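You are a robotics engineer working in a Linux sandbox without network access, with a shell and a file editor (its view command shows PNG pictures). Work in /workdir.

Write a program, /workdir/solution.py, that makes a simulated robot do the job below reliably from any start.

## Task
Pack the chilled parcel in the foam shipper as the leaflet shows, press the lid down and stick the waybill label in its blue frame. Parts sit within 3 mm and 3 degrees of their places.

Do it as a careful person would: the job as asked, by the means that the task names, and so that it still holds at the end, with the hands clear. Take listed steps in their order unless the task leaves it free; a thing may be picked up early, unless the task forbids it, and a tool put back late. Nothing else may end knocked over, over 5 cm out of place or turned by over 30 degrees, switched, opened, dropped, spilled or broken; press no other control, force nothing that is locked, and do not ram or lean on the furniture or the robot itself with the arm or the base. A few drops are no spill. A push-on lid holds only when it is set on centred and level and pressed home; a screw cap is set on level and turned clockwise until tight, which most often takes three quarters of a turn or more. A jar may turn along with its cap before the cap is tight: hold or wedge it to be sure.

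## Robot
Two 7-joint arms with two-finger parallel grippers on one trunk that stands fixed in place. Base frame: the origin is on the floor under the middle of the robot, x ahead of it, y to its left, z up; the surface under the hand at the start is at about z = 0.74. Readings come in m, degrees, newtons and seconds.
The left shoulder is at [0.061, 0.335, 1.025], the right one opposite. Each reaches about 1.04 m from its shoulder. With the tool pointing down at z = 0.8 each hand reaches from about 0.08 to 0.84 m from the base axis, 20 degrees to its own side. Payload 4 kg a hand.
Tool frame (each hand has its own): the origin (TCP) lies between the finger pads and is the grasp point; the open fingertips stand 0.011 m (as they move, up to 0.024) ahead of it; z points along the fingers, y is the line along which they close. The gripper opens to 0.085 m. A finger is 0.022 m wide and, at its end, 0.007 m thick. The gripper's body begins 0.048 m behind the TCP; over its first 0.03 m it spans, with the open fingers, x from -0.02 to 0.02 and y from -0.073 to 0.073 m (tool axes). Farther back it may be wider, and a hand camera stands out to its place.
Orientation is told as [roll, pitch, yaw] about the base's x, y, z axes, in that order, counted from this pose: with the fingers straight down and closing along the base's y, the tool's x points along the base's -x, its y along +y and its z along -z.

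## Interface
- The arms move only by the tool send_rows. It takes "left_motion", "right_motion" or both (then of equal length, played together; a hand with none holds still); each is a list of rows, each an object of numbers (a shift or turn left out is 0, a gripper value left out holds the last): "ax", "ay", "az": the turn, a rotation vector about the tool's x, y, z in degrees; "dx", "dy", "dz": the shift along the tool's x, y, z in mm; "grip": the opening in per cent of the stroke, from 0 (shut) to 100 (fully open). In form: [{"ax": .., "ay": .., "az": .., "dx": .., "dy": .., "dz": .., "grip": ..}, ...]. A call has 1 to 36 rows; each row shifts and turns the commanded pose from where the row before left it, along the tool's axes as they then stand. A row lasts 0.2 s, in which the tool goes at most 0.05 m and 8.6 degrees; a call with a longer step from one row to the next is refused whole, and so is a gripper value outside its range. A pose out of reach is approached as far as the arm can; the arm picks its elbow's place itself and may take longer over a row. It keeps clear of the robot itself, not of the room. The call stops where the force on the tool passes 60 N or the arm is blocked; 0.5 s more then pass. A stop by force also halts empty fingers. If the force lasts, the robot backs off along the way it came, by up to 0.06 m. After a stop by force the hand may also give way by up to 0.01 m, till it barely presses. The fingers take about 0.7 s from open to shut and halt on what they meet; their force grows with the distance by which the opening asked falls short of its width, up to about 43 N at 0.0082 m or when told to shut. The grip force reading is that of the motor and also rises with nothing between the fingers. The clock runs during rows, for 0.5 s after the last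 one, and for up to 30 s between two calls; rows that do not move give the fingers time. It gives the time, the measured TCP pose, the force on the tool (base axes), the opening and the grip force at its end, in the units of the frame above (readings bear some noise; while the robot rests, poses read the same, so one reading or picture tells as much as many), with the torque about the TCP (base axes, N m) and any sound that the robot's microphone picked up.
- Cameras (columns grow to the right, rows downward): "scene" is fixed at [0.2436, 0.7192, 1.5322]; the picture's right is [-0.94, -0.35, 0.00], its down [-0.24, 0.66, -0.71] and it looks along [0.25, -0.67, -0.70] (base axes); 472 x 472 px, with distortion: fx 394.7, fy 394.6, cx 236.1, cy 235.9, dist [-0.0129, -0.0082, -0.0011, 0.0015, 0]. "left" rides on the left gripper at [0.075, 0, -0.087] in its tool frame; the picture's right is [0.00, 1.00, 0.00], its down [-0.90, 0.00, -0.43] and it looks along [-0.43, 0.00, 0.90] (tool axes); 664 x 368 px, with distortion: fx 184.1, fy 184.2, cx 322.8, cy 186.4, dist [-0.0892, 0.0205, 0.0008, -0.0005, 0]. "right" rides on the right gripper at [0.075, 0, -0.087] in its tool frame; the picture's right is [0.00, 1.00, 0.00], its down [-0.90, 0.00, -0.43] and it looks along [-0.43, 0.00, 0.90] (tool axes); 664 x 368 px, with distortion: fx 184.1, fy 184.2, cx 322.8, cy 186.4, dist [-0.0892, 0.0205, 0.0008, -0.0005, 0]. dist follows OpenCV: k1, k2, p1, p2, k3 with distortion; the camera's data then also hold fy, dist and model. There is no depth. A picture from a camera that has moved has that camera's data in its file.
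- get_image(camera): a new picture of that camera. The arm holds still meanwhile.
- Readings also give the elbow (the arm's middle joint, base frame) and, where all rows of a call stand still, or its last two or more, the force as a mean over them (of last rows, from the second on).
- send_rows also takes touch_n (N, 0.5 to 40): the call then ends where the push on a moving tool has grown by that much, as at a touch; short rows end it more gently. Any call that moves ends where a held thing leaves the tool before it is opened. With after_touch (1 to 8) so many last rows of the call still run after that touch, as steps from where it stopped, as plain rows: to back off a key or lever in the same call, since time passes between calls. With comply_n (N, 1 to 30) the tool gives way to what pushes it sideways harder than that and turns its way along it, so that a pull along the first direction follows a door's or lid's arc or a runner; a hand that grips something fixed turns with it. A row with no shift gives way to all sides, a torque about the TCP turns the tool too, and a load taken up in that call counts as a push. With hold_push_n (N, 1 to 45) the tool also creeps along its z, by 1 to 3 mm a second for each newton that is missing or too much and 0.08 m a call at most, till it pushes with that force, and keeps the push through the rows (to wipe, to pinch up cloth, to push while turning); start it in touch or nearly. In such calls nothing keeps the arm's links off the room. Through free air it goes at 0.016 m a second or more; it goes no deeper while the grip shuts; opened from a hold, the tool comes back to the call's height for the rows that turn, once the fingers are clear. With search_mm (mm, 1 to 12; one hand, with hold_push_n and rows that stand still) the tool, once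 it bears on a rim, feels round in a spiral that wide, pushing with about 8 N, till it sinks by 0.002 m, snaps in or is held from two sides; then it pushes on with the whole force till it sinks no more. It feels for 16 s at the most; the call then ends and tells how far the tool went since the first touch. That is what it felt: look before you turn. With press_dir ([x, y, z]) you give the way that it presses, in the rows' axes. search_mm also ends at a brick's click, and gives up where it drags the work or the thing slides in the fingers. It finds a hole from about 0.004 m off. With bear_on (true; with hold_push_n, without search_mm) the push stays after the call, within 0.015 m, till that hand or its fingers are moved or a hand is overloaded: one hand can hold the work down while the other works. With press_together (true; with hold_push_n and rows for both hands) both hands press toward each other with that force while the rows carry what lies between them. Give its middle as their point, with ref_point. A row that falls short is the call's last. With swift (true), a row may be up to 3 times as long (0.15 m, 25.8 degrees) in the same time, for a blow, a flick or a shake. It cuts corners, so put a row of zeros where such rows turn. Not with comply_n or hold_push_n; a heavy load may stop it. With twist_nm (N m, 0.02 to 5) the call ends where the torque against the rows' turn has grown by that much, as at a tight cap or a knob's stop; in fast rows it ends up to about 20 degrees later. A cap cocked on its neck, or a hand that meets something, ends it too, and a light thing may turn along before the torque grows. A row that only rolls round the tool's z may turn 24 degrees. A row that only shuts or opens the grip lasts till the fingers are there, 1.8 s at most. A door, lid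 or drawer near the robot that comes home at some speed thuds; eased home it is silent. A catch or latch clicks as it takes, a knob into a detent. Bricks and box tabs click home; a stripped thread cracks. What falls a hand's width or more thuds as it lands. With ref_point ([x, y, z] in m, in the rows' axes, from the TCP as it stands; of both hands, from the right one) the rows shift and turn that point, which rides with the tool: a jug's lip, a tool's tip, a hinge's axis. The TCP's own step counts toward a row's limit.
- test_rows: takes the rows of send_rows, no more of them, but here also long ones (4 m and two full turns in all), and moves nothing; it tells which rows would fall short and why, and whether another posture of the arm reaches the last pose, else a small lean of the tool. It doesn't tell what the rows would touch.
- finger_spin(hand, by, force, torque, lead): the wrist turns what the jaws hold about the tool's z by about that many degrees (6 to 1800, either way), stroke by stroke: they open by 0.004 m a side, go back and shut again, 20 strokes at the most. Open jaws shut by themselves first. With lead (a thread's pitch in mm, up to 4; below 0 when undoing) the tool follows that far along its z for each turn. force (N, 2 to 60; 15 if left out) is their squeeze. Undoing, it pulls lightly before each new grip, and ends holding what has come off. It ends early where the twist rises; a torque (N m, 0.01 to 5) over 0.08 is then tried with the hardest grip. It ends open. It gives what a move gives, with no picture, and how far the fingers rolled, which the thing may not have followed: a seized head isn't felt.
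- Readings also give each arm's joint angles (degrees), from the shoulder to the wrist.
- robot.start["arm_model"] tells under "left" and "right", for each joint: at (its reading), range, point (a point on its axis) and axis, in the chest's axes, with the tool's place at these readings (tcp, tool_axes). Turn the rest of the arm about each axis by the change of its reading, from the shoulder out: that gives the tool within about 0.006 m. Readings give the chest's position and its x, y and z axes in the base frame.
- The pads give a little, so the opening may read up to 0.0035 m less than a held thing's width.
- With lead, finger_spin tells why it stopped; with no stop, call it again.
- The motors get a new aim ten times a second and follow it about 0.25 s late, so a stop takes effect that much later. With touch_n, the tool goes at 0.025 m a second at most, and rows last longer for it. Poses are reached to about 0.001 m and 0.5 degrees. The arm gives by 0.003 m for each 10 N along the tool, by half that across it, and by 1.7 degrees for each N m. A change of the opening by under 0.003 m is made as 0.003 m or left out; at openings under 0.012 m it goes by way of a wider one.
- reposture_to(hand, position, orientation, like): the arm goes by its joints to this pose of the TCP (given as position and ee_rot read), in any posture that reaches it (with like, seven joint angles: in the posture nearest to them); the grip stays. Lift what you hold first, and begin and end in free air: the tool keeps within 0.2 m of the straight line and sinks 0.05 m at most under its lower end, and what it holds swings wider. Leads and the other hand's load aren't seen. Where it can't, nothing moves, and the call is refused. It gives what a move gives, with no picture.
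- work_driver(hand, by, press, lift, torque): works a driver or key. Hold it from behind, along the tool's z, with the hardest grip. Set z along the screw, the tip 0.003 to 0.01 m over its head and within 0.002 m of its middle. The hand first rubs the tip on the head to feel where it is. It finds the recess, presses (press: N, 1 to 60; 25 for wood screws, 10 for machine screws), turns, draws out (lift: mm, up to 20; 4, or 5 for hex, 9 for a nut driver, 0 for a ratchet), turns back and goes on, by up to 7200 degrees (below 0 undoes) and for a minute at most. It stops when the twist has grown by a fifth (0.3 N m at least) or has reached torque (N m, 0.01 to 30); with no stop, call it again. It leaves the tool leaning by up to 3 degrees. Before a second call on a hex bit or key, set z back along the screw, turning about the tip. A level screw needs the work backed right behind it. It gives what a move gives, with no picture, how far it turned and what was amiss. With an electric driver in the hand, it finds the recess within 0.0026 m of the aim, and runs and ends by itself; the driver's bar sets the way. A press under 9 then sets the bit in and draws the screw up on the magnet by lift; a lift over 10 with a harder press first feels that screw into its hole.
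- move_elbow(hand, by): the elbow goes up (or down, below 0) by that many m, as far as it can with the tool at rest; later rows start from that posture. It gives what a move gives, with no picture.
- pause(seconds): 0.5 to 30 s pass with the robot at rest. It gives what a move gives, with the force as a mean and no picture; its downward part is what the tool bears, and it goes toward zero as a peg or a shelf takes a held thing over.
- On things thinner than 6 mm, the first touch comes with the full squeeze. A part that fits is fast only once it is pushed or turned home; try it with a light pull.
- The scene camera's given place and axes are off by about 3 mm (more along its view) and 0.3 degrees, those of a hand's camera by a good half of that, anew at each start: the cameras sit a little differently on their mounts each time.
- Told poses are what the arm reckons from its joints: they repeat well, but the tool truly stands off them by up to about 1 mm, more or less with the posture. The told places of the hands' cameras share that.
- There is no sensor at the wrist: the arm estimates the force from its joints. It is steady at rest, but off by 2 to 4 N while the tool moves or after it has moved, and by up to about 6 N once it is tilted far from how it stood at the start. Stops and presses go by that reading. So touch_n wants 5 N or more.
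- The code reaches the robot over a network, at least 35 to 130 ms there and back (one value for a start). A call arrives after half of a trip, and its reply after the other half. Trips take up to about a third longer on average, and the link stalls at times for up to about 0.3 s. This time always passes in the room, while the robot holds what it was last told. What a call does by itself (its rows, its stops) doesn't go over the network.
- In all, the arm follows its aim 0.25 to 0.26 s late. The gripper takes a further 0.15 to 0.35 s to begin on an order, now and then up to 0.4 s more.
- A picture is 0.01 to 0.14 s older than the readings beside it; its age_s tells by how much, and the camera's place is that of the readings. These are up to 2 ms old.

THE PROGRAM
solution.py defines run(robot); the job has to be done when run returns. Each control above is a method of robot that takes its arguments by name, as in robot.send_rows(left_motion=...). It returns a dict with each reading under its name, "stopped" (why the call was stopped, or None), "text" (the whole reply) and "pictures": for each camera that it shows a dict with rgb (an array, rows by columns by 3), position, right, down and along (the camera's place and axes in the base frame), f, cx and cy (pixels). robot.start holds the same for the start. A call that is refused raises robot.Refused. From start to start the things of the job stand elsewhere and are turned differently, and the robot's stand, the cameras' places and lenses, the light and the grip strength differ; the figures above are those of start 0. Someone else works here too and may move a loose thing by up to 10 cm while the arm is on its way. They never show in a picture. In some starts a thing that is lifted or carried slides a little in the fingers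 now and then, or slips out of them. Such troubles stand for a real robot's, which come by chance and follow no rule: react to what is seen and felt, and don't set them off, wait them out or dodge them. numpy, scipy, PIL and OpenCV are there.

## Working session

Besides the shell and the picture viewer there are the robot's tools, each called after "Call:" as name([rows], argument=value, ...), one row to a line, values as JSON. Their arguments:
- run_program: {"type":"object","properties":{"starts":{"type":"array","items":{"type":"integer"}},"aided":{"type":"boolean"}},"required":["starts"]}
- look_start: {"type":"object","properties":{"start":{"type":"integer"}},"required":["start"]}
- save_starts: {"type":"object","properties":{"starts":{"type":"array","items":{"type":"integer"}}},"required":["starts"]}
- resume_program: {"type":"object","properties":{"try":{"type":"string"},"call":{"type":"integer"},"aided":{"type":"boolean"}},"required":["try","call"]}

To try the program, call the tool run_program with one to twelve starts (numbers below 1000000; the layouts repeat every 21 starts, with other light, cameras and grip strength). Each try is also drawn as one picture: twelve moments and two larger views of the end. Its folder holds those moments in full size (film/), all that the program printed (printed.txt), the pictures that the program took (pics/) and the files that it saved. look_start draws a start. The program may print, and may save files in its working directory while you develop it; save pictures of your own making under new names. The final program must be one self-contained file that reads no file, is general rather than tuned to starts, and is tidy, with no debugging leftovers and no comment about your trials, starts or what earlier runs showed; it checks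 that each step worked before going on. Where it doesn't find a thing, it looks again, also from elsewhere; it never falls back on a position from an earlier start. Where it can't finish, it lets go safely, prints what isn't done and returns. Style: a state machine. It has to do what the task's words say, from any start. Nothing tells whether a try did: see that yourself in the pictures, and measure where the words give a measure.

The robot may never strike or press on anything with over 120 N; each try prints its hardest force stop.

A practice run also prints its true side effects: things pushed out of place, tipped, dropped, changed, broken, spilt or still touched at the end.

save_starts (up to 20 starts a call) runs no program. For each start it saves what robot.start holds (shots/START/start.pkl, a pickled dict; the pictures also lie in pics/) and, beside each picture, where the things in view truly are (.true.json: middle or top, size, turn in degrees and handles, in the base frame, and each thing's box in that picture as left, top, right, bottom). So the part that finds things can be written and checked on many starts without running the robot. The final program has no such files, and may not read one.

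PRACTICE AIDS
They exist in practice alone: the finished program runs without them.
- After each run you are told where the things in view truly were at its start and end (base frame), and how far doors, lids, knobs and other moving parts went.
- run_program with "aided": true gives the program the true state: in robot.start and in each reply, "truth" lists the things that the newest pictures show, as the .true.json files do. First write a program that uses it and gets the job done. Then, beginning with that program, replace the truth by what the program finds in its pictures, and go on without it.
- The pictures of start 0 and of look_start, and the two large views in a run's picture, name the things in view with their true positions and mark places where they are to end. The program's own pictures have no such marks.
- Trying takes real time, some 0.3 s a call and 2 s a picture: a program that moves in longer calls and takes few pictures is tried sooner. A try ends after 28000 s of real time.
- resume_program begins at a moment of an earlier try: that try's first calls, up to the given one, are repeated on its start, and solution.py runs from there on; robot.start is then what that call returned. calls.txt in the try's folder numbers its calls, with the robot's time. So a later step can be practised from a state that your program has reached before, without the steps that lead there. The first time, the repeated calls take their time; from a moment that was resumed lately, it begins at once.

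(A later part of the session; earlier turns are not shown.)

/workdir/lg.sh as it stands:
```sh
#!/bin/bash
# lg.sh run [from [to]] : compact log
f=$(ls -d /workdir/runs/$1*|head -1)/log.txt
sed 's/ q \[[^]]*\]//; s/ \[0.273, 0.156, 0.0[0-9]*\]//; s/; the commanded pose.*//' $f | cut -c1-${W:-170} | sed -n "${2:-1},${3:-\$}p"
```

```bash
cd /workdir && grep -n "^==\|^!!" runs/082_start72/log.txt | sed -n '75,400p' | cut -c1-100 | awk '{printf "%s; ", $0} END {print ""}' | sed 's/== //g' | cut -c1-9000
```

```text
333:approach #214 t313.3 ice brick left pitch 0 lean 0 depth 18 cost 9; 337:take #219 t319.4 ; 342:carry #223 t325.4 ; 351:insert #226 t328.7 ; 355:let_go #229 t337.1 ; 360:inspect #232 t341.9 ; 364:choose #233 t341.9 ; 365:approach #233 t341.9 ice brick left pitch 0 lean 0 depth 18 cost 9; 368:take #236 t345.7 ; 374:carry #241 t352.9 ; 383:insert #244 t357.0 ; 386:let_go #246 t364.6 ; 391:inspect #249 t369.4 ; 395:choose #250 t369.4 ; 396:approach #250 t369.4 ice brick left pitch 0 lean 0 depth 18 cost 9; 399:take #253 t373.5 ; 405:carry #258 t380.2 ; 414:insert #261 t384.2 ; 417:let_go #263 t391.6 ; 422:inspect #266 t396.4 ; 426:choose #267 t396.4 ; 427:approach #267 t396.4 ice brick left pitch 40 lean 0 depth 18 cost 14; 430:take #270 t402.8 ; 436:carry #275 t409.9 ; 445:insert #278 t415.6 ; 449:let_go #281 t424.3 ; 454:inspect #284 t429.3 ; 458:choose #285 t429.3 ; 459:approach #285 t429.3 lid left pitch 0 lean 0 depth 17 cost 0; 462:take #288 t433.6 ; 468:carry #293 t441.4 ; 475:set_lid #296 t444.2 ; 481:let_go #301 t451.2 ; 486:inspect_lid #304 t455.2 ; 490:choose #307 t456.7 ; 491:press_lid #307 t456.7 ; 502:inspect_lid #318 t476.9 ; 506:choose #321 t478.5 ; 507:sight_label #321 t478.5 ; 511:pinch_label #326 t484.4 ; 519:post_watcher #334 t501.2 ; 523:lay_label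 #337 t506.0 ; 533:stick_label #343 t518.4 ; 547:choose #352 t534.9 ; 548:press_label #352 t534.9 ; 573:!! setback the fingers found nothing firm to press; 574:recover #378 t583.7 ; 577:inspect_lid #380 t585.7 ; 587:!! setback the lid isn't seated; 588:recover #392 t595.1 ; 591:choose #394 t600.0 ; 592:approach #394 t600.0 lid right pitch 0 lean 0 depth 17 cost 0; 596:take #397 t604.8 ; 602:!! setback the fingers missed the lid; 603:recover #402 t613.0 ; 606:seek #404 t615.5 ; 607:inspect_lid #404 t615.5 ; 617:!! setback the lid isn't seated; 618:recover #416 t626.9 ; 621:choose #418 t631.8 ; 622:approach #418 t631.8 lid right pitch 0 lean 0 depth 17 cost 0; 626:take #421 t636.3 ; 632:!! setback the fingers missed the lid; 633:recover #426 t644.3 ; 636:seek #428 t646.5 ; 637:inspect_lid #428 t646.5 ; 641:!! setback the lid isn't seated; 642:recover #431 t648.0 ; 645:choose #433 t650.1 ; 646:approach #433 t650.1 lid right pitch 0 lean 0 depth 17 cost 0; 650:take #436 t651.5 ; 656:!! setback the fingers missed the lid; 657:recover #441 t660.0 ; 660:seek #443 t662.4 ; 661:inspect_lid #443 t662.4 ; 671:!! setback the lid isn't seated; 672:recover #455 t672.8 ; 675:choose #457 t676.8 ; 676:approach #457 t676.8 lid right pitch -19 lean 0 depth 17 cost 3; 680:take #460 t681.8 ; 686:carry #465 t688.9 ; 692:seek_shipper #468 t691.0 ; 705:carry #479 t704.0 ; 712:set_lid #484 t711.9 ; 716:let_go #487 t720.1 ; 721:inspect_lid #490 t723.7 ; 725:choose #493 t725.4 ; 726:press_lid #493 t725.4 ; 737:inspect_lid #504 t745.3 ; 747:choose #516 t757.4 ; 748:press_label #516 t757.4 ; 795:inspect_lid #563 t850.7 ; 805:!! setback the lid isn't seated; 806:recover #575 t861.5 ; 809:choose #577 t865.6 ; 810:approach #577 t865.6 lid right pitch 0 lean 0 depth 17 cost 0; 814:take #580 t871.4 ; 820:carry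 #585 t879.3 ; 824:seek_shipper #588 t881.6 ; 835:!! setback the shipper isn't in sight; 836:recover #599 t896.1 ; 839:retry #601 t898.8 ; 840:carry #601 t898.8 ; 845:seek_shipper #606 t908.6 ; 855:!! setback the shipper isn't in sight; 856:recover #617 t923.1 ; 859:retry #619 t925.6 ; 860:carry #619 t925.6 ; 865:set_lid #624 t935.4 ; 870:let_go #628 t942.6 ; 875:inspect_lid #631 t946.4 ; 885:!! setback the lid isn't seated; 886:recover #643 t959.1 ; 889:choose #645 t962.9 ; 890:approach #645 t962.9 lid right pitch 0 lean 0 depth 17 cost 0; 894:take #648 t968.7 ; 900:carry #653 t979.5 ; 906:seek_shipper #656 t981.6 ; 919:carry #667 t997.6 ; 924:seek_shipper #672 t1009.0 ; 937:carry #683 t1024.3 ; 943:set_lid #689 t1036.7 ; 947:let_go #692 t1042.2 ; 952:inspect_lid #695 t1046.6 ; 956:!! setback the lid isn't seated; 957:recover #698 t1048.6 ; 960:choose #700 t1050.8 ; 961:approach #700 t1050.8 lid right pitch 0 lean 0 depth 17 cost 0; 965:take #703 t1052.3 ; 972:!! setback the fingers missed the lid; 973:recover #709 t1061.4 ; 976:seek #711 t1063.8 ; 977:inspect_lid #711 t1063.8 ; 981:!! setback the lid isn't seated; 982:recover #714 t1065.5 ; 985:choose #716 t1067.6 ; 986:approach #716 t1067.6 lid right pitch 0 lean 0 depth 17 cost 0; 990:take #719 t1068.9 ; 996:!! setback the fingers missed the lid; 997:recover #724 t1077.0 ; 1000:seek #726 t1079.4 ; 1001:inspect_lid #726 t1079.4 ; 1006:!! setback the lid isn't seated; 1007:recover #730 t1081.7 ; 1010:choose #732 t1083.8 ; 1011:approach #732 t1083.8 lid right pitch 0 lean 0 depth 17 cost 0; 1015:take #735 t1085.3 ; 1021:!! setback the fingers missed the lid; 1022:recover #740 t1093.4 ; 1025:seek #742 t1095.8 ; 1026:inspect_lid #742 t1095.8 ; 1030:!! setback the lid isn't seated; 1031:recover #745 t1097.5 ; 1034:choose #747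 t1099.7 ; 1035:approach #747 t1099.7 lid right pitch 0 lean 0 depth 17 cost 0; 1039:take #750 t1101.6 ; 1045:carry #755 t1109.4 ; 1052:set_lid #758 t1111.5 ; 1057:let_go #762 t1120.6 ; 1062:inspect_lid #765 t1124.2 ; 1066:choose #768 t1125.7 ; 1067:press_lid #768 t1125.7 ; 1078:inspect_lid #779 t1145.8 ; 1082:!! setback the lid isn't seated; 1083:finish #782 t1147.5 ; 1085:end t1151.2; 
```

```bash
cd /workdir && n=$(grep -n "== sight_label" runs/082_start76/log.txt | head -1 | cut -d: -f1); W=200 ./lg.sh 082_start76 $n | grep -v "send_ . n[0-9]* .* w 0.000" | head -90; cat src/p65_label.py
```

```text
== sight_label #328 t480.6 
  #330 t483.4 send_ r n10 [0.6332, -0.3909, 0.876] F [-0.1, 0.2, 0.1] w 0.0852 0.0 
  #331 pic right | label-lid [311.5, 169.6, -16.0] yaw -86.0 tilt 0 z [0.815, 0.816] lid tilt 0 | lid true-believed [0.0, 0.1, -0.0]
== pinch_label #331 t483.4 
  #333 t490.4 send_ r n25 [0.6228, -0.3896, 0.8222] F [-0.3, -4.2, 1.3] w 0.0276 0.0 
  #334 t492.3 send_ r n6 [0.6531, -0.3901, 0.8231] F [-1.4, -3.4, 1.4] w 0.0276 0.1 
  #335 t493.3 send_ r n2 [0.6532, -0.3902, 0.8221] F [-0.6, -4.7, 1.5] w 0.0276 0.1 
  #336 t494.3 send_ r n2 [0.6516, -0.3901, 0.822] F [1.4, -4.3, 2.1] w 0.0276 0.0 
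  #340 pic right | label-lid [-313.9, -130.7, 146.0] yaw -86.0 tilt 37 z [0.943, 1.01] lid tilt 0 | lid true-believed [0.0, 0.1, -0.0]
== post_watcher #340 t500.8 
  #342 t505.4 send_ l n18 [0.5937, 0.075, 0.9082] F [-2.0, -1.7, 1.1] w 0.0852 0.1 
  #343 pic left | label-lid [-313.9, -130.7, 145.0] yaw -86.0 tilt 36 z [0.943, 1.01] lid tilt 0 | lid true-believed [0.0, 0.1, -0.0]
     fit[sight_frame] share 1.00 n129 shift [0.1, 0.1, 0.0] turn 0.1
== lay_label #343 t505.4 
  #347 pic left | label-lid [14.0, 0.2, 57.0] yaw 0.0 tilt 37 z [0.85, 0.926] lid tilt 0 | lid true-believed [0.0, 0.1, -0.0]
     fit[sight_frame] share 1.00 n129 shift [0.1, 0.0, 0.0] turn 0.1
     match [1.7, 0.5, -0.0, 28.9] 0.97
  #349 pic left | label-lid [12.0, 0.0, 57.0] yaw 0.0 tilt 37 z [0.85, 0.926] lid tilt 0 | lid true-believed [0.0, 0.1, -0.0]
     fit[sight_frame] share 1.00 n129 shift [0.0, 0.1, 0.0] turn 0.1
     match [0.0, 0.3, 0.1, 28.2] 0.97
== stick_label #349 t514.6 
  #351 pic left | label-lid [8.1, -0.3, 48.0] yaw 0.0 tilt 26 z [0.85, 0.908] lid tilt 0 | lid true-believed [0.0, 0.1, -0.0]
     fit[sight_frame] share 1.00 n129 shift [0.0, 0.1, 0.0] turn 0.1
     match [0.2, 0.1, -0.1, 12.8] 0.98
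  #353 t521.7 send_ r n1 [0.5763, -0.1261, 0.8891] F [-0.8, 0.1, 1.5] w 0.012 0.1 
  #354 t526.1 send_ r n19 [0.5743, -0.1506, 0.8892] F [-1.1, 1.2, 3.0] w 0.0115 0.1 
  #355 t527.7 send_ r n5 [0.5723, -0.166, 0.9029] F [-1.3, -0.9, 0.1] w 0.012 0.0 
  #356 t529.0 send_ r n4 [0.5731, -0.1661, 0.9625] F [-1.5, -0.6, -0.6] w 0.012 0.1 
== choose #356 t529.0 
== press_label #356 t529.0 
  #358 t533.5 send_ l n18 [0.4196, 0.4502, 1.0194] F [-1.4, -1.0, -0.2] w 0.0852 0.0 
  #360 t535.6 send_ r n7 [0.583, -0.0415, 0.904] F [1.3, -1.0, -0.1] w 0.0 24.4 
  #361 t537.4 send_ r n6 [0.5832, -0.0411, 0.8757] F [0.3, -0.5, 0.5] w 0.0 24.9 
  #362 t540.0 send_ r n10 [0.5836, -0.0399, 0.8738] F [0.8, -1.3, 10.7] w 0.0 20.3 
  #363 t541.4 send_ r n4 [0.583, -0.0404, 0.9017] F [-0.9, 0.1, 0.0] w 0.0 24.5 
  #364 t543.1 send_ r n6 [0.5497, -0.0386, 0.876] F [0.8, -0.5, 1.5] w 0.0 24.3 
  #365 t545.8 send_ r n10 [0.5498, -0.0378, 0.8686] F [-1.7, 0.4, 11.4] w 0.0 20.4 
  #366 t547.2 send_ r n4 [0.55, -0.039, 0.9035] F [0.8, -0.4, 0.3] w 0.0 23.7 
  #367 t549.1 send_ r n7 [0.617, -0.0436, 0.8749] F [0.6, 1.1, 1.0] w 0.0 20.2 
  #368 t551.7 send_ r n10 [0.6174, -0.043, 0.8687] F [-0.6, 0.0, 11.1] w 0.0 20.0 
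  #369 t553.1 send_ r n4 [0.6169, -0.043, 0.9015] F [0.6, -0.1, -0.8] w 0.0 24.6 
  #370 t555.0 send_ r n7 [0.5854, -0.0159, 0.8763] F [1.2, 0.5, 0.8] w 0.0 24.1 
  #371 t557.6 send_ r n10 [0.5853, -0.0154, 0.8674] F [-0.4, 0.4, 8.6] w 0.0 24.0 
  #372 t559.0 send_ r n4 [0.5851, -0.0162, 0.9019] F [2.9, 0.5, -0.8] w 0.0 23.9 
  #373 t560.8 send_ r n6 [0.5515, -0.0125, 0.8759] F [-0.7, 0.0, 0.0] w 0.0 24.5 
  #374 t563.3 send_ r n10 [0.5524, -0.0113, 0.8672] F [-0.5, -0.1, 10.7] w 0.0 20.2 
  #375 t564.7 send_ r n4 [0.5517, -0.0122, 0.9022] F [0.8, -0.2, -1.3] w 0.0 24.5 
  #376 t566.7 send_ r n7 [0.6201, -0.0182, 0.8762] F [0.5, 1.1, 0.9] w 0.0 23.9 
  #377 t569.2 send_ r n10 [0.6209, -0.0177, 0.8671] F [0.4, 0.1, 10.7] w 0.0 24.5 
  #378 t570.6 send_ r n4 [0.6197, -0.0173, 0.9019] F [2.0, 0.5, -0.7] w 0.0 24.6 
  #379 t572.6 send_ r n7 [0.5812, -0.0675, 0.8761] F [1.4, -0.5, 0.6] w 0.0 24.1 
  #380 t575.1 send_ r n10 [0.5816, -0.0672, 0.8744] F [0.1, -0.4, 10.2] w 0.0 20.0 
  #381 t576.5 send_ r n4 [0.5805, -0.0679, 0.9006] F [-0.4, -0.8, -0.3] w 0.0 24.2 
  #382 t578.3 send_ r n6 [0.5479, -0.0641, 0.8752] F [-0.4, 0.4, 0.3] w 0.0 24.2 
  #383 t580.9 send_ r n10 [0.5485, -0.0631, 0.8689] F [-0.9, -1.3, 12.1] w 0.0 19.9 
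  #384 t582.2 send_ r n4 [0.5485, -0.064, 0.9025] F [0.5, -0.8, -1.7] w 0.0 24.9 
  #385 t584.2 send_ r n7 [0.6145, -0.0698, 0.8759] F [1.8, 0.6, 0.5] w 0.0 24.1 
  #386 t586.8 send_ r n10 [0.6148, -0.0695, 0.8736] F [1.3, -0.4, 10.9] w 0.0 20.2 
  #387 t588.3 send_ r n4 [0.6139, -0.0701, 0.9024] F [-0.6, -0.6, -0.5] w 0.0 24.4 
  #388 t590.2 send_ r n7 [0.579, -0.0935, 0.8756] F [1.1, -0.8, -0.4] w 0.0 24.1 
  #389 t592.8 send_ r n10 [0.5803, -0.0921, 0.8742] F [2.1, -0.3, 11.1] w 0.0 20.4 
  #390 t594.2 send_ r n4 [0.5788, -0.0926, 0.9015] F [0.7, -1.0, 0.2] w 0.0 24.1 
  #391 t595.9 send_ r n6 [0.5451, -0.09, 0.8755] F [0.7, -0.8, 1.0] w 0.0 24.1 
  #392 t598.5 send_ r n10 [0.5454, -0.0896, 0.8681] F [-0.1, -1.4, 11.4] w 0.0 20.4 
  #393 t599.9 send_ r n4 [0.5456, -0.0894, 0.9022] F [0.3, 0.3, -0.4] w 0.0 24.3 
  #394 t601.9 send_ r n7 [0.6121, -0.0963, 0.8754] F [1.1, 0.3, 0.7] w 0.0 24.1 
  #395 t604.5 send_ r n10 [0.6137, -0.0963, 0.8706] F [1.7, -0.4, 8.9] w 0.0 20.1 
  #396 t605.8 send_ r n4 [0.6126, -0.0964, 0.9033] F [0.0, 0.8, 1.2] w 0.0 23.9 
  #397 t607.8 send_ r n7 [0.5759, -0.119, 0.8759] F [0.9, -1.0, 2.1] w 0.0 24.3 
  #398 t610.4 send_ r n10 [0.5772, -0.1189, 0.8682] F [-0.6, -1.6, 10.2] w 0.0 24.2 
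  #399 t611.8 send_ r n4 [0.5765, -0.119, 0.9039] F [1.0, 0.1, 0.7] w 0.0 24.0 
  #400 t613.5 send_ r n6 [0.5428, -0.1157, 0.8759] F [0.6, -0.5, 0.3] w 0.0 24.6 
  #401 t616.1 send_ r n10 [0.5436, -0.1154, 0.8676] F [-1.5, -2.2, 11.8] w 0.0 20.2 
  #402 t617.5 send_ r n4 [0.5428, -0.1154, 0.9025] F [-0.4, -1.2, 0.3] w 0.0 24.6 
  #403 t619.4 send_ r n7 [0.6101, -0.122, 0.8759] F [1.9, -0.9, 2.1] w 0.0 24.2 
  #404 t622.0 send_ r n10 [0.6109, -0.122, 0.8677] F [-1.4, -1.6, 10.5] w 0.0 20.5 
  #405 t623.4 send_ r n4 [0.6104, -0.1217, 0.9028] F [1.0, -0.6, -0.3] w 0.0 24.1 
== inspect_lid #405 t623.4 
  #407 t624.8 send_ r n4 [0.5511, -0.0648, 0.9437] F [0.2, -2.0, 0.6] w 0.0848 0.0 
  #408 pic right | label-lid [-4.0, -0.3, 19.0] yaw 0.0 tilt 0 z [0.85, 0.85] lid tilt 0 | lid true-believed [4.0, 2.1, -0.0]
     fit[inspect_lid] share 1.00 n303 shift [3.7, 1.7, -0.9] turn 0.3
== choose #408 t624.8 
== inspect_label #408 t624.8 
  #410 t626.0 send_ r n2 [0.5548, -0.063, 0.9435] F [1.3, -0.7, 0.0] w 0.0848 0.1 
  #411 pic right | label-lid [-4.0, -0.3, 19.0] yaw 0.0 tilt 0 z [0.85, 0.85] lid tilt 0 | lid true-believed [0.4, 0.3, -0.0]
     fit[sight_frame] share 1.00 n129 shift [0.0, 0.1, 0.0] turn 0.1
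     match [-3.1, -0.7, -0.2, 0.0] 0.97
== finish #411 t626.0 
  #413 t629.2 send_ r n11 [0.4189, -0.4505, 1.0192] F [-0.1, -0.6, -0.1] w 0.0848 0.1 
== end t629.2


# ---------------------------------------------------------------- handling the label

LABEL_BITE = 0.018                      # how far the fingers reach over the label's short edge
LABEL_OPENING = 0.028
PANEL = 2 * LABEL_HALF[0] / 3           # the label bends much like three stiff panels on springy hinges
FAR_EDGE, FAR_PANEL = Pose((LABEL_HALF[0], 0, 0)), (LABEL_HALF[0] - PANEL / 2, 0, 0)
# The far panel's rise in degrees while it is steered, while it is checked, and once the glue has taken.
STEEP, SHALLOW, LAID = 28, 12, -20
# How a hand may stand to watch the label: its distance, height and pitch.
STANCES = ((0.10, 0.06, 35), (0.14, 0.06, 43), (0.19, 0.06, 53), (0.15, 0.10, 35), (0.12, 0.08, 20), (0.16, 0.07, 25))


def label_hold(x, height, slope, flip, swing):
    """A hand that holds a sheet by its faces, in the axes of the label or its frame: the fingertips are at x and
    `height`, and the pads slope down along x. `flip` tells the camera's side; `swing` turns the pads in their plane."""
    axes = hand_axes(90 * flip, 0, flip * (90 - slope)) @ turn((0, 1, 0), swing)
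    return Pose(np.array([x, 0, height]) - tip_ahead(0) * axes[:, 2], axes)


class LabelPlan:
    """The label's move: the arm, its pinch on the feeder, and the end of the frame from which it is laid."""

    def __init__(self, arm, thing, flip, swing, pinch_slope, end, slope):
        self.arm, self.thing, self.flip, self.swing, self.slope = arm, thing, flip, swing, slope
        self.pinch = label_hold(LABEL_BITE - LABEL_HALF[0], 0, pinch_slope, flip, swing)
        self.end, self.hanging = Pose.flat(0, 0, LID_TOP, end), 44 + slope / 2
        self.shift, self.release, self.tries = Pose(), 0.012, 0

    def pick(self):
        return self.thing.pose @ self.pinch

    def turn_back(self, room):
        return self.pick()

    def outline(self):
        """Where the label's far end may hang, in tool axes."""
        down = -label_hold(0, 0, self.slope, self.flip, self.swing).R[2]
        return (tip_ahead(0) + 3 * PANEL - LABEL_BITE) * np.array([UP, down])

    def frame(self, room):
        return room.one(LID).pose @ self.end

    def laying(self, room, rise):
        """The hand's pose while the label rests on its far edge and the far panel rises by this angle.
        Below 0 that panel lies flat, and the middle one comes down."""
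        lengths = np.array([PANEL - LABEL_BITE, PANEL, PANEL])
        slopes = np.radians([self.slope, (self.slope + 2 * rise) / 3 + 5, max(rise, 0)])
        x, height = LABEL_HALF[0] - lengths @ np.cos(slopes), lengths @ np.sin(slopes)
        return self.frame(room) @ self.shift @ label_hold(x, height, self.slope, self.flip, self.swing)

    def arc(self, room, high, low):
        return [self.laying(room, rise) for rise in np.linspace(high, low, int((high - low) / 4) + 2)]


def label_plan(room, arms):
    """The easiest way to take the label to its frame that the other arm can watch, or None."""
    label, options = room.one(LABEL), []
    for (arm, watcher), flip, swing in itertools.product((arms, arms[::-1]), SIDES, (0, 12, -12, 24, -24, 36, -36)):
        pinches, back = [], -0.03 * label.pose.R[:, 0]
        for slope in (15, 25, 35, 45):
            tool = LabelPlan(arm, label, flip, swing, slope, 0, 44).pick()
            cost = sum(effort(room, arm, pose, LABEL_OPENING, label) for pose in (tool, tool.moved(back)))
            pinches.append((cost / 2 + (slope / 15) ** 2 + abs(swing) / 2, slope))
        pinch_cost, pinch_slope = min(pinches)
        for end, slope in itertools.product((0, 180), range(44, 81, 6)):
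            plan = LabelPlan(arm, label, flip, swing, pinch_slope, end, slope)
            cost = sum(effort(room, arm, plan.laying(room, rise), plan.release, label) for rise in (plan.hanging, LAID))
            options.append((pinch_cost + cost / 2 + slope / 4, plan, watcher))
    return next((plan for cost, plan, watcher in sorted(options, key=first)
                 if np.isfinite(cost) and len(lookouts(room, watcher, plan)) > 2), None)


def lookouts(room, arm, plan):
    """Poses from which the arm sees the label's far panel, clear of the arm that lays it, the best first."""
    frame, options = plan.frame(room), []
    sweep = plan.arc(room, plan.hanging + 20, LAID)[::-6] + [plan.arm.aim]
    bodies = [plan.arm.body(pose, plan.release) for pose in sweep]
    for side, (distance, height, pitch) in itertools.product(range(75, 286, 15), STANCES):
        post = frame @ Pose(FAR_PANEL - distance * heading(side) + height * UP, hand_axes(side, pitch))
        cost = 50 * (distance + height) + abs(side - 180) / 30 + effort(room, arm, post, FULL_OPENING, None)
        if np.isfinite(cost):
            options.append((cost + arm.crowding(post, FULL_OPENING, bodies), post))
    return [post for cost, post in sorted(options, key=first) if np.isfinite(cost)]


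def sight_frame(view, last):
    """The pose of the blue frame, from its far end in this view; None if it isn't about where it was."""
    edges = [line.only(line.points[:, 0] > 0.03) for line in frame_lines(0.0, pitch=0.003)]
    fit = Fit(lambda eye: edges, last, [view], reaches=(7, 4, 2, 2))
    return fit.pose if fit.good() and apart(fit.pose, last) < 0.008 else None


def shows_paper(view, pose):
    """Tells whether this view shows paper where a label at this pose would lie."""
    points = pose.at([(x, y, 0) for x in np.linspace(-0.03, 0.05, 9) for y in np.linspace(-0.03, 0.03, 7)])
    seen = view.sees(points)
    return view.sample(view.plane("is paper"), view.project(points))[seen].sum() > 0.4 * seen.sum()


def ink(view, pose, half):
    """The print on a flat patch, one value a millimetre: how much darker it is than its paper."""
    xs, ys = (np.arange(-round(1000 * h), round(1000 * h) + 1) / 1000 for h in half)
    uv = view.project(pose.at(np.stack(np.meshgrid(xs, ys, [0.0], indexing="ij"), -1)[:, :, 0]))
    light = cv2.GaussianBlur(view.sample(np.ascontiguousarray(view.rgb[..., 2]), uv), (0, 0), 1.0) + 1
    paper = cv2.morphologyEx(light, cv2.MORPH_CLOSE, np.ones((17, 17)))
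    return (1 - light / paper) * cv2.erode(view.sample(view.clear, uv), np.ones((5, 5)))


class Print:
    """The print on the label's far panel, as a view shows it on the label at a known pose."""

    HALF = np.array([PANEL / 2, LABEL_HALF[1]]) - 0.002

    def __init__(self, view, pose):
        self.ink = ink(view, pose @ Pose(FAR_PANEL), self.HALF)

    def match(self, view, last, rise=0.0):
        """The pose that the label will take in the axes of the frame, which was last seen at `last`, if its far
        panel is let down from about this rise. None if the view doesn't show both."""
        frame = sight_frame(view, last)
        if not frame:
            return None

        def scores(x, y, yaw, rise, reach=0.0):
            edge = frame @ Pose.flat(x / 1000, y / 1000, 0, yaw) @ FAR_EDGE @ Pose(R=turn((0, 1, 0), rise))
            seen = ink(view, edge @ Pose((-PANEL / 2, 0, 0)), self.HALF + (0, reach))
            return cv2.matchTemplate(seen, self.ink, cv2.TM_CCOEFF_NORMED)[0]

        grid = list(itertools.product(range(-27, 28, 3), range(-15, 16, 5)))
        rough = np.array([scores(x, 0, yaw, rise, 0.03) for x, yaw in grid])
        node, y = np.unravel_index(rough.argmax(), rough.shape)
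        start = np.array([grid[node][0], y - 30, grid[node][1], rise])
        simplex = start + np.vstack([np.zeros(4), np.diag([1.5, 1, 2, 5])])
        best = optimize.minimize(lambda x: -scores(*x)[0], start, method="Nelder-Mead",
                                 options={"initial_simplex": simplex, "xatol": 0.05})
        return Pose.flat(*best.x[:2] / 1000, 0, best.x[2]) if best.fun < -0.7 else None
```

```bash
cd /workdir && W=190 ./lg.sh 082_start72 459 602; grep -n "#35[0-7] " runs/082_start76/log.txt | cut -c1-200
```

```text
== approach #285 t429.3 lid left pitch 0 lean 0 depth 17 cost 0
  #287 t433.6 send_ l n17 [0.7023, 0.2133, 0.8547] F [1.0, -1.2, 0.8] w 0.0851 0.0 
  #288 pic left | true-believed base [1.5, -0.7, 0.0] yaw -0.4 tilt 0 | shipper [-0.6, -0.3] 0.1
== take #288 t433.6 
  #289 t435.0 send_ l n2 [0.7029, 0.2127, 0.8418] F [0.4, -1.0, 0.4] w 0.0851 0.0 
  #290 t436.8 send_ l n6 [0.7024, 0.2125, 0.819] F [0.6, -0.2, 1.2] w 0.0851 0.1 
  #291 t439.1 send_ l n1 [0.7038, 0.2123, 0.8241] F [-0.4, -0.7, 8.8] w 0.0419 36.0 
  #292 t440.1 send_ l n2 [0.7038, 0.2123, 0.8244] F [-0.4, -1.0, 7.8] w 0.0403 38.0 
  #293 t441.4 send_ l n4 [0.703, 0.2126, 0.8397] F [0.7, -0.6, -0.6] w 0.0403 37.8 
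== carry #293 t441.4 
  #295 t444.2 send_ l n10 [0.4903, 0.1457, 0.9399] F [0.0, -1.1, 0.1] w 0.0403 37.8 
  #296 pic left | true-believed tool [1.6, -0.2, 0.4] yaw 0.1 tilt 1 | shipper [-0.6, -0.3] 0.1
     fit[note_slide] share 0.79 n43 shift [2.5, 1.5, -0.5] turn 0.0
     fit[note_slide] share 0.64 n44 shift [0.2, -1.0, 6.9] turn 0.0
     fit[note_slide] share 0.64 n44 shift [0.2, -1.0, 6.9] turn 0.0
     fit[sight_shipper] share 1.00 n45 shift [0.2, 0.5, 0.0] turn 0.1
== set_lid #296 t444.2 
  #297 t446.2 send_ l n6 [0.5003, 0.0062, 0.9403] F [0.2, 0.0, -0.4] w 0.0403 37.2 
  #298 t447.8 send_ l n5 [0.5002, 0.0059, 0.925] F [-0.1, -0.2, 0.2] w 0.0403 37.5 
  #299 t448.8 send_ l n2 [0.5008, 0.0067, 0.9252] F [0.1, -0.2, 0.1] w 0.0403 37.3 
  #300 t449.8 send_ l n2 [0.5001, 0.007, 0.9252] F [0.3, -0.7, -0.4] w 0.0403 37.5 
  #301 t451.2 send_ l n4 [0.4998, 0.0071, 0.918] F [0.4, 0.3, 0.3] w 0.0403 38.0 
== let_go #301 t451.2 
     LETGO [-0.6, 0.2, 40.0]
  #302 t452.8 send_ l n1 [0.4996, 0.0072, 0.918] F [0.4, 0.2, 0.6] w 0.0851 0.0 
  #303 t454.4 send_ l n5 [0.4996, 0.0064, 0.929] F [0.4, 0.1, 0.5] w 0.0851 0.1 
  #304 t455.2 send_ l n1 [0.4996, 0.0066, 0.9289] F [0.5, 0.3, 0.5] w 0.0851 0.0 
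== inspect_lid #304 t455.2 
  #306 t456.7 send_ l n4 [0.3688, -0.0032, 0.9454] F [0.2, -1.4, 1.0] w 0.0851 0.1 
  #307 pic left | label-lid [-311.9, 313.5, -16.0] yaw -3.0 tilt 0 z [0.815, 0.816] lid tilt 0 | lid true-believed [0.2, -0.8, -0.0]
     fit[inspect_lid] share 1.00 n263 shift [-0.0, -0.4, -0.9] turn 0.3
== choose #307 t456.7 
== press_lid #307 t456.7 
  #309 t458.7 send_ l n3 [0.3989, -0.0017, 0.9046] F [-0.8, -0.2, 0.3] w 0.0 33.1 
  #310 t460.5 send_ l n6 [0.3984, -0.0022, 0.8763] F [-1.6, 0.3, 1.3] w 0.0 33.3 
  #311 t463.1 send_ l n10 [0.3998, -0.0037, 0.862] F [-4.2, 5.2, 34.7] w 0.0 33.1 
  #312 t464.7 send_ l n5 [0.3983, -0.002, 0.891] F [-0.5, -0.6, 1.1] w 0.0 33.6 
  #313 t466.3 send_ l n5 [0.3381, -0.0048, 0.8756] F [0.2, 0.1, 0.8] w 0.0 33.1 
  #314 t468.9 send_ l n10 [0.3381, -0.0063, 0.8634] F [0.6, 1.8, 17.7] w 0.0 32.9 
  #315 t470.5 send_ l n5 [0.3381, -0.0045, 0.901] F [0.4, -0.2, 0.1] w 0.0 32.9 
  #316 t472.7 send_ l n8 [0.4576, 0.0033, 0.8755] F [0.6, -0.6, 1.8] w 0.0 33.3 
  #317 t475.3 send_ l n10 [0.4585, 0.0024, 0.8637] F [0.3, 1.6, 16.8] w 0.0 33.5 
  #318 t476.9 send_ l n5 [0.4572, 0.0033, 0.8995] F [0.9, -0.5, 0.9] w 0.0 33.3 
== inspect_lid #318 t476.9 
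  #320 t478.5 send_ l n4 [0.3679, -0.0026, 0.944] F [0.8, -0.5, 1.2] w 0.0851 0.1 
  #321 pic left | label-lid [-312.9, 313.5, -16.0] yaw -3.0 tilt 0 z [0.815, 0.816] lid tilt 0 | lid true-believed [-0.8, -0.4, -0.0]
     fit[inspect_lid] share 0.96 n264 shift [-1.1, -0.2, -0.9] turn 0.3
== choose #321 t478.5 
== sight_label #321 t478.5 
  #323 t481.9 send_ l n12 [0.4213, 0.45, 1.0202] F [-0.7, -1.8, 0.6] w 0.0851 0.0 
  #325 t484.4 send_ r n9 [0.6413, -0.2925, 0.877] F [-1.2, 0.6, -1.5] w 0.0851 0.0 
  #326 pic right | label-lid [-313.0, 313.5, -16.0] yaw -3.0 tilt 0 z [0.815, 0.816] lid tilt 0 | lid true-believed [0.4, -0.2, -0.0]
== pinch_label #326 t484.4 
  #328 t491.6 send_ r n25 [0.6311, -0.2937, 0.8228] F [-2.5, 0.1, -2.1] w 0.0277 0.0 
  #329 t493.6 send_ r n7 [0.6614, -0.2933, 0.8237] F [-3.3, 0.0, -2.1] w 0.0277 0.0 
  #330 t494.6 send_ r n2 [0.66, -0.2928, 0.8216] F [-3.6, -0.6, -1.2] w 0.0277 0.1 
  #331 t496.0 send_ r n1 [0.6608, -0.2925, 0.8269] F [-2.1, -0.7, 3.6] w 0.0003 35.6 
  #332 t498.2 send_ r n8 [0.6608, -0.293, 0.853] F [-2.3, -0.3, -2.6] w 0.0003 35.6 
  #333 t501.2 send_ r n12 [0.6296, -0.2934, 1.0125] F [-1.5, -0.7, -2.8] w 0.0003 34.9 
  #334 pic right | label-lid [-272.0, 311.6, 147.0] yaw -3.0 tilt 36 z [0.945, 1.011] lid tilt 0 | lid true-believed [0.4, -0.2, -0.0]
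== post_watcher #334 t501.2 
  #336 t506.0 send_ l n19 [0.3408, 0.1854, 0.9089] F [-0.4, -0.1, 1.9] w 0.0851 0.1 
  #337 pic left | label-lid [-272.0, 311.6, 147.0] yaw -3.0 tilt 36 z [0.945, 1.011] lid tilt 0 | lid true-believed [0.4, -0.2, -0.0]
     fit[sight_frame] share 0.91 n129 shift [1.2, 0.7, 0.0] turn 0.1
== lay_label #337 t506.0 
  #339 t512.9 send_ r n30 [0.3857, -0.0017, 1.0021] F [1.1, 1.0, 2.4] w 0.0003 35.5 
  #340 t516.9 send_ r n17 [0.4288, 0.0016, 0.9395] F [1.4, 0.4, 1.9] w 0.0003 35.1 
  #341 pic left | label-lid [20.0, -1.4, 61.0] yaw 0.0 tilt 41 z [0.85, 0.934] lid tilt 0 | lid true-believed [0.4, -0.2, -0.0]
     fit[sight_frame] share 0.83 n129 shift [1.2, 0.9, 0.0] turn 0.2
     match [3.1, -1.2, 0.6, 25.4] 0.93
  #342 t518.4 send_ r n3 [0.4327, -0.0001, 0.9401] F [0.6, 0.8, 1.4] w 0.0003 35.1 
  #343 pic left | label-lid [16.0, -0.1, 61.0] yaw 0.0 tilt 41 z [0.85, 0.934] lid tilt 0 | lid true-believed [0.4, -0.2, -0.0]
     fit[sight_frame] share 0.84 n129 shift [1.1, 0.7, 0.0] turn 0.2
     match [-0.8, -0.2, 0.0, 26.3] 0.93
== stick_label #343 t518.4 
  #344 t520.8 send_ r n7 [0.4414, 0.0012, 0.9219] F [1.5, 0.2, 1.6] w 0.0003 35.7 
  #345 pic left | label-lid [11.0, -0.8, 52.0] yaw 0.0 tilt 31 z [0.85, 0.916] lid tilt 0 | lid true-believed [0.4, -0.2, -0.0]
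     fit[sight_frame] share 0.90 n129 shift [1.2, 0.2, 0.0] turn 0.1
     match [-1.0, -0.9, -0.3, 9.0] 0.9
  #346 t522.1 send_ r n2 [0.4409, 0.0002, 0.9223] F [1.8, 0.6, 1.5] w 0.0003 35.2 
  #347 pic left | label-lid [12.0, 0.2, 52.0] yaw 0.0 tilt 31 z [0.85, 0.917] lid tilt 0 | lid true-believed [0.4, -0.2, -0.0]
     fit[sight_frame] share 0.88 n129 shift [1.2, 0.7, 0.0] turn 0.2
     match [-0.7, 0.3, -0.2, 10.1] 0.91
  #348 t525.3 send_ r n11 [0.4477, 0.0003, 0.8977] F [1.9, 1.5, 1.9] w 0.0003 35.2 
  #349 t526.5 send_ r n1 [0.4477, 0.0002, 0.8979] F [2.1, 1.2, 1.9] w 0.0119 0.1 
  #350 t530.9 send_ r n19 [0.473, 0.0018, 0.8979] F [0.8, 1.8, 1.4] w 0.0119 0.0 
  #351 t532.5 send_ r n5 [0.4843, 0.0028, 0.9151] F [2.1, 1.6, 0.1] w 0.0119 0.1 
  #352 t534.9 send_ r n3 [0.4841, 0.0025, 0.9585] F [1.3, 1.0, 0.9] w 0.0119 0.1 right hand out of reach, approached as far as the arm can: row 2 (row 2: joint 6 at its end (1 is at the shou
== choose #352 t534.9 
== press_label #352 t534.9 
  #354 t539.6 send_ l n19 [0.4216, 0.4497, 1.0209] F [-0.6, 0.1, -0.2] w 0.0851 0.0 
  #356 t541.7 send_ r n6 [0.3725, -0.002, 0.9052] F [5.0, 1.4, 0.5] w 0.0003 35.5 
  #357 t542.8 send_ r n2 [0.3721, -0.0023, 0.9042] F [6.7, 1.8, 0.6] w 0.0003 35.8 
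  #358 t544.6 send_ r n6 [0.3719, -0.0009, 0.8901] F [2.9, 0.5, 24.2] w 0.0003 35.9 
  #359 t547.2 send_ r n10 [0.3715, -0.001, 0.8795] F [5.4, 1.0, 8.8] w 0.0003 35.1 
  #360 t548.4 send_ r n3 [0.3685, -0.0031, 0.9015] F [1.1, 0.7, -1.0] w 0.0003 35.3 
  #361 t550.2 send_ r n6 [0.3753, -0.0344, 0.8818] F [2.4, 1.5, 8.8] w 0.0003 35.2 
  #362 t552.8 send_ r n10 [0.3753, -0.0347, 0.8752] F [2.6, 0.4, 8.7] w 0.0003 34.7 
  #363 t554.2 send_ r n4 [0.3728, -0.0362, 0.9025] F [-1.2, 0.1, -1.5] w 0.0003 34.9 
  #364 t556.2 send_ r n7 [0.3709, 0.0283, 0.8805] F [1.3, -6.2, 9.6] w 0.0003 35.4 
  #365 t558.8 send_ r n10 [0.3708, 0.0292, 0.8765] F [1.6, -6.1, 9.3] w 0.0003 35.2 
  #366 t560.2 send_ r n4 [0.3695, 0.0302, 0.9045] F [0.6, -0.1, -0.3] w 0.0003 35.0 
  #367 t562.2 send_ r n7 [0.3471, -0.0037, 0.8788] F [4.6, -1.4, 5.5] w 0.0003 35.0 
  #368 t564.8 send_ r n10 [0.3467, -0.0031, 0.8686] F [2.8, 0.4, 9.4] w 0.0003 35.0 
  #369 t566.2 send_ r n4 [0.3449, -0.0042, 0.904] F [1.1, 0.2, -0.9] w 0.0003 35.1 
  #370 t568.0 send_ r n6 [0.3493, -0.0377, 0.8784] F [4.4, 0.0, 5.8] w 0.0003 35.2 
  #371 t570.6 send_ r n10 [0.349, -0.0375, 0.8753] F [4.6, 0.6, 9.5] w 0.0003 35.3 
  #372 t572.0 send_ r n4 [0.3472, -0.0379, 0.9033] F [1.3, 1.0, -0.7] w 0.0003 35.3 
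  #373 t574.0 send_ r n7 [0.3437, 0.0301, 0.8798] F [0.5, -1.0, 7.2] w 0.0003 35.7 
  #374 t576.6 send_ r n10 [0.3436, 0.0303, 0.8786] F [-0.5, -1.9, 12.6] w 0.0003 35.1 
  #375 t577.8 send_ r n3 [0.343, 0.0292, 0.9021] F [1.5, -0.9, -1.0] w 0.0003 35.3 
  #376 t579.8 send_ r n7 [0.3958, 0.0012, 0.8895] F [-5.4, -3.0, 27.8] w 0.0003 34.7 
  #377 t582.4 send_ r n10 [0.3963, 0.0007, 0.89] F [-2.0, 0.5, 11.0] w 0.0003 35.0 
  #378 t583.7 send_ r n3 [0.3965, -0.0006, 0.9036] F [0.4, 0.8, -1.6] w 0.0003 35.7 
!! setback the fingers found nothing firm to press
== recover #378 t583.7 
  #379 t584.7 send_ r n2 [0.3964, -0.0005, 0.9036] F [0.5, 0.5, -1.6] w 0.0003 35.6 
  #380 t585.7 send_ l n2 [0.4207, 0.4498, 1.0204] F [0.1, -0.3, 2.2] w 0.0851 0.1 
== inspect_lid #380 t585.7 
  #382 t587.6 send_ r n3 [0.3986, -0.0306, 0.944] F [0.6, 0.0, -0.8] w 0.0851 0.1 
  #383 pic right | label-lid [-53.6, 65.9, 85.0] yaw 0.0 tilt 57 z [0.864, 0.982] lid tilt 11 | lid true-believed [-43.6, 32.8, 7.0]
     fit[inspect_lid] share 0.08 n303 shift [-0.5, 3.3, -1.7] turn 2.5
  #385 t590.2 send_ r n8 [0.3337, -0.1565, 0.9231] F [0.2, 1.0, -0.6] w 0.0851 0.1 
  #386 pic right | label-lid [-0.0, 172.4, 47.0] yaw -74.0 tilt 109 z [0.817, 0.952] lid tilt 11 | lid true-believed [-43.6, 32.8, 6.0]
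  #388 t592.3 send_ r n6 [0.3998, -0.0058, 0.9632] F [1.0, 0.4, -0.4] w 0.0851 0.1 
  #389 pic right | label-lid [-83.5, 52.9, 99.0] yaw -83.0 tilt 67 z [0.866, 1.006] lid tilt 11 | lid true-believed [-43.6, 32.8, 6.0]
  #391 t595.1 send_ r n6 [0.5621, -0.0244, 0.9233] F [-0.6, 0.7, -1.3] w 0.0851 0.1 
  #392 pic right | label-lid [-235.6, 57.5, 48.0] yaw -74.0 tilt 109 z [0.82, 0.951] lid tilt 11 | lid true-believed [-43.6, 32.8, 6.0]
!! setback the lid isn't seated
== recover #392 t595.1 
  #393 t599.0 send_ r n2 [0.5622, -0.0245, 0.9235] F [-0.1, 1.4, -1.0] w 0.0851 0.0 
  #394 t600.0 send_ l n2 [0.421, 0.4496, 1.0203] F [-0.5, 0.6, 1.7] w 0.0851 0.1 
== choose #394 t600.0 
== approach #394 t600.0 lid right pitch 0 lean 0 depth 17 cost 0
  #396 t604.8 send_ r n20 [0.4484, 0.0465, 0.9228] F [0.2, 0.8, -0.3] w 0.0851 0.2 
  #397 pic right | true-believed base [0.5, -0.5, -0.4] yaw 0.2 tilt 11 | shipper [-29.6, 15.8] -1.0
     fit[locate] share 0.46 n135 shift [-0.1, 0.4, 0.0] turn 0.5
== take #397 t604.8 
  #398 t606.0 send_ r n2 [0.4483, 0.046, 0.9097] F [0.7, 0.7, 1.0] w 0.0851 0.1 
  #399 t607.8 send_ r n6 [0.4488, 0.0462, 0.8879] F [0.6, 0.0, 1.6] w 0.0851 0.1 
  #400 t610.2 send_ r n1 [0.4482, 0.0458, 0.8887] F [1.4, 1.2, 2.8] w 0.0182 39.4 
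  #401 t611.2 send_ r n2 [0.4487, 0.0465, 0.888] F [0.6, 0.2, 2.6] w 0.0182 38.7 
  #402 t613.0 send_ r n1 [0.4483, 0.0458, 0.8872] F [1.3, 1.0, 0.6] w 0.0851 0.1 
!! setback the fingers missed the lid
537:  #350 t516.9 send_ r n7 [0.5766, -0.12, 0.913] F [-0.6, 0.3, 0.6] w 0.0004 22.3 q [-38, 66, -75, 92, 27, 43, -32] 
538:  #351 pic left | label-lid [8.1, -0.3, 48.0] yaw 0.0 tilt 26 z [0.85, 0.908] lid tilt 0 | lid true-believed [0.0, 0.1, -0.0]
541:  #352 t520.0 send_ r n11 [0.5763, -0.1261, 0.889] F [-1.3, -0.5, 1.3] w 0.0004 22.8 q [-38, 68, -74, 93, 28, 42, -31] 
542:  #353 t521.7 send_ r n1 [0.5763, -0.1261, 0.8891] F [-0.8, 0.1, 1.5] w 0.012 0.1 q [-38, 68, -74, 93, 28, 42, -31] 
543:  #354 t526.1 send_ r n19 [0.5743, -0.1506, 0.8892] F [-1.1, 1.2, 3.0] w 0.0115 0.1 q [-41, 69, -75, 93, 29, 44, -29] 
544:  #355 t527.7 send_ r n5 [0.5723, -0.166, 0.9029] F [-1.3, -0.9, 0.1] w 0.012 0.0 q [-43, 68, -76, 93, 28, 46, -28] 
545:  #356 t529.0 send_ r n4 [0.5731, -0.1661, 0.9625] F [-1.5, -0.6, -0.6] w 0.012 0.1 q [-44, 63, -80, 89, 23, 52, -29] 
546:== choose #356 t529.0 
547:== press_label #356 t529.0 
```

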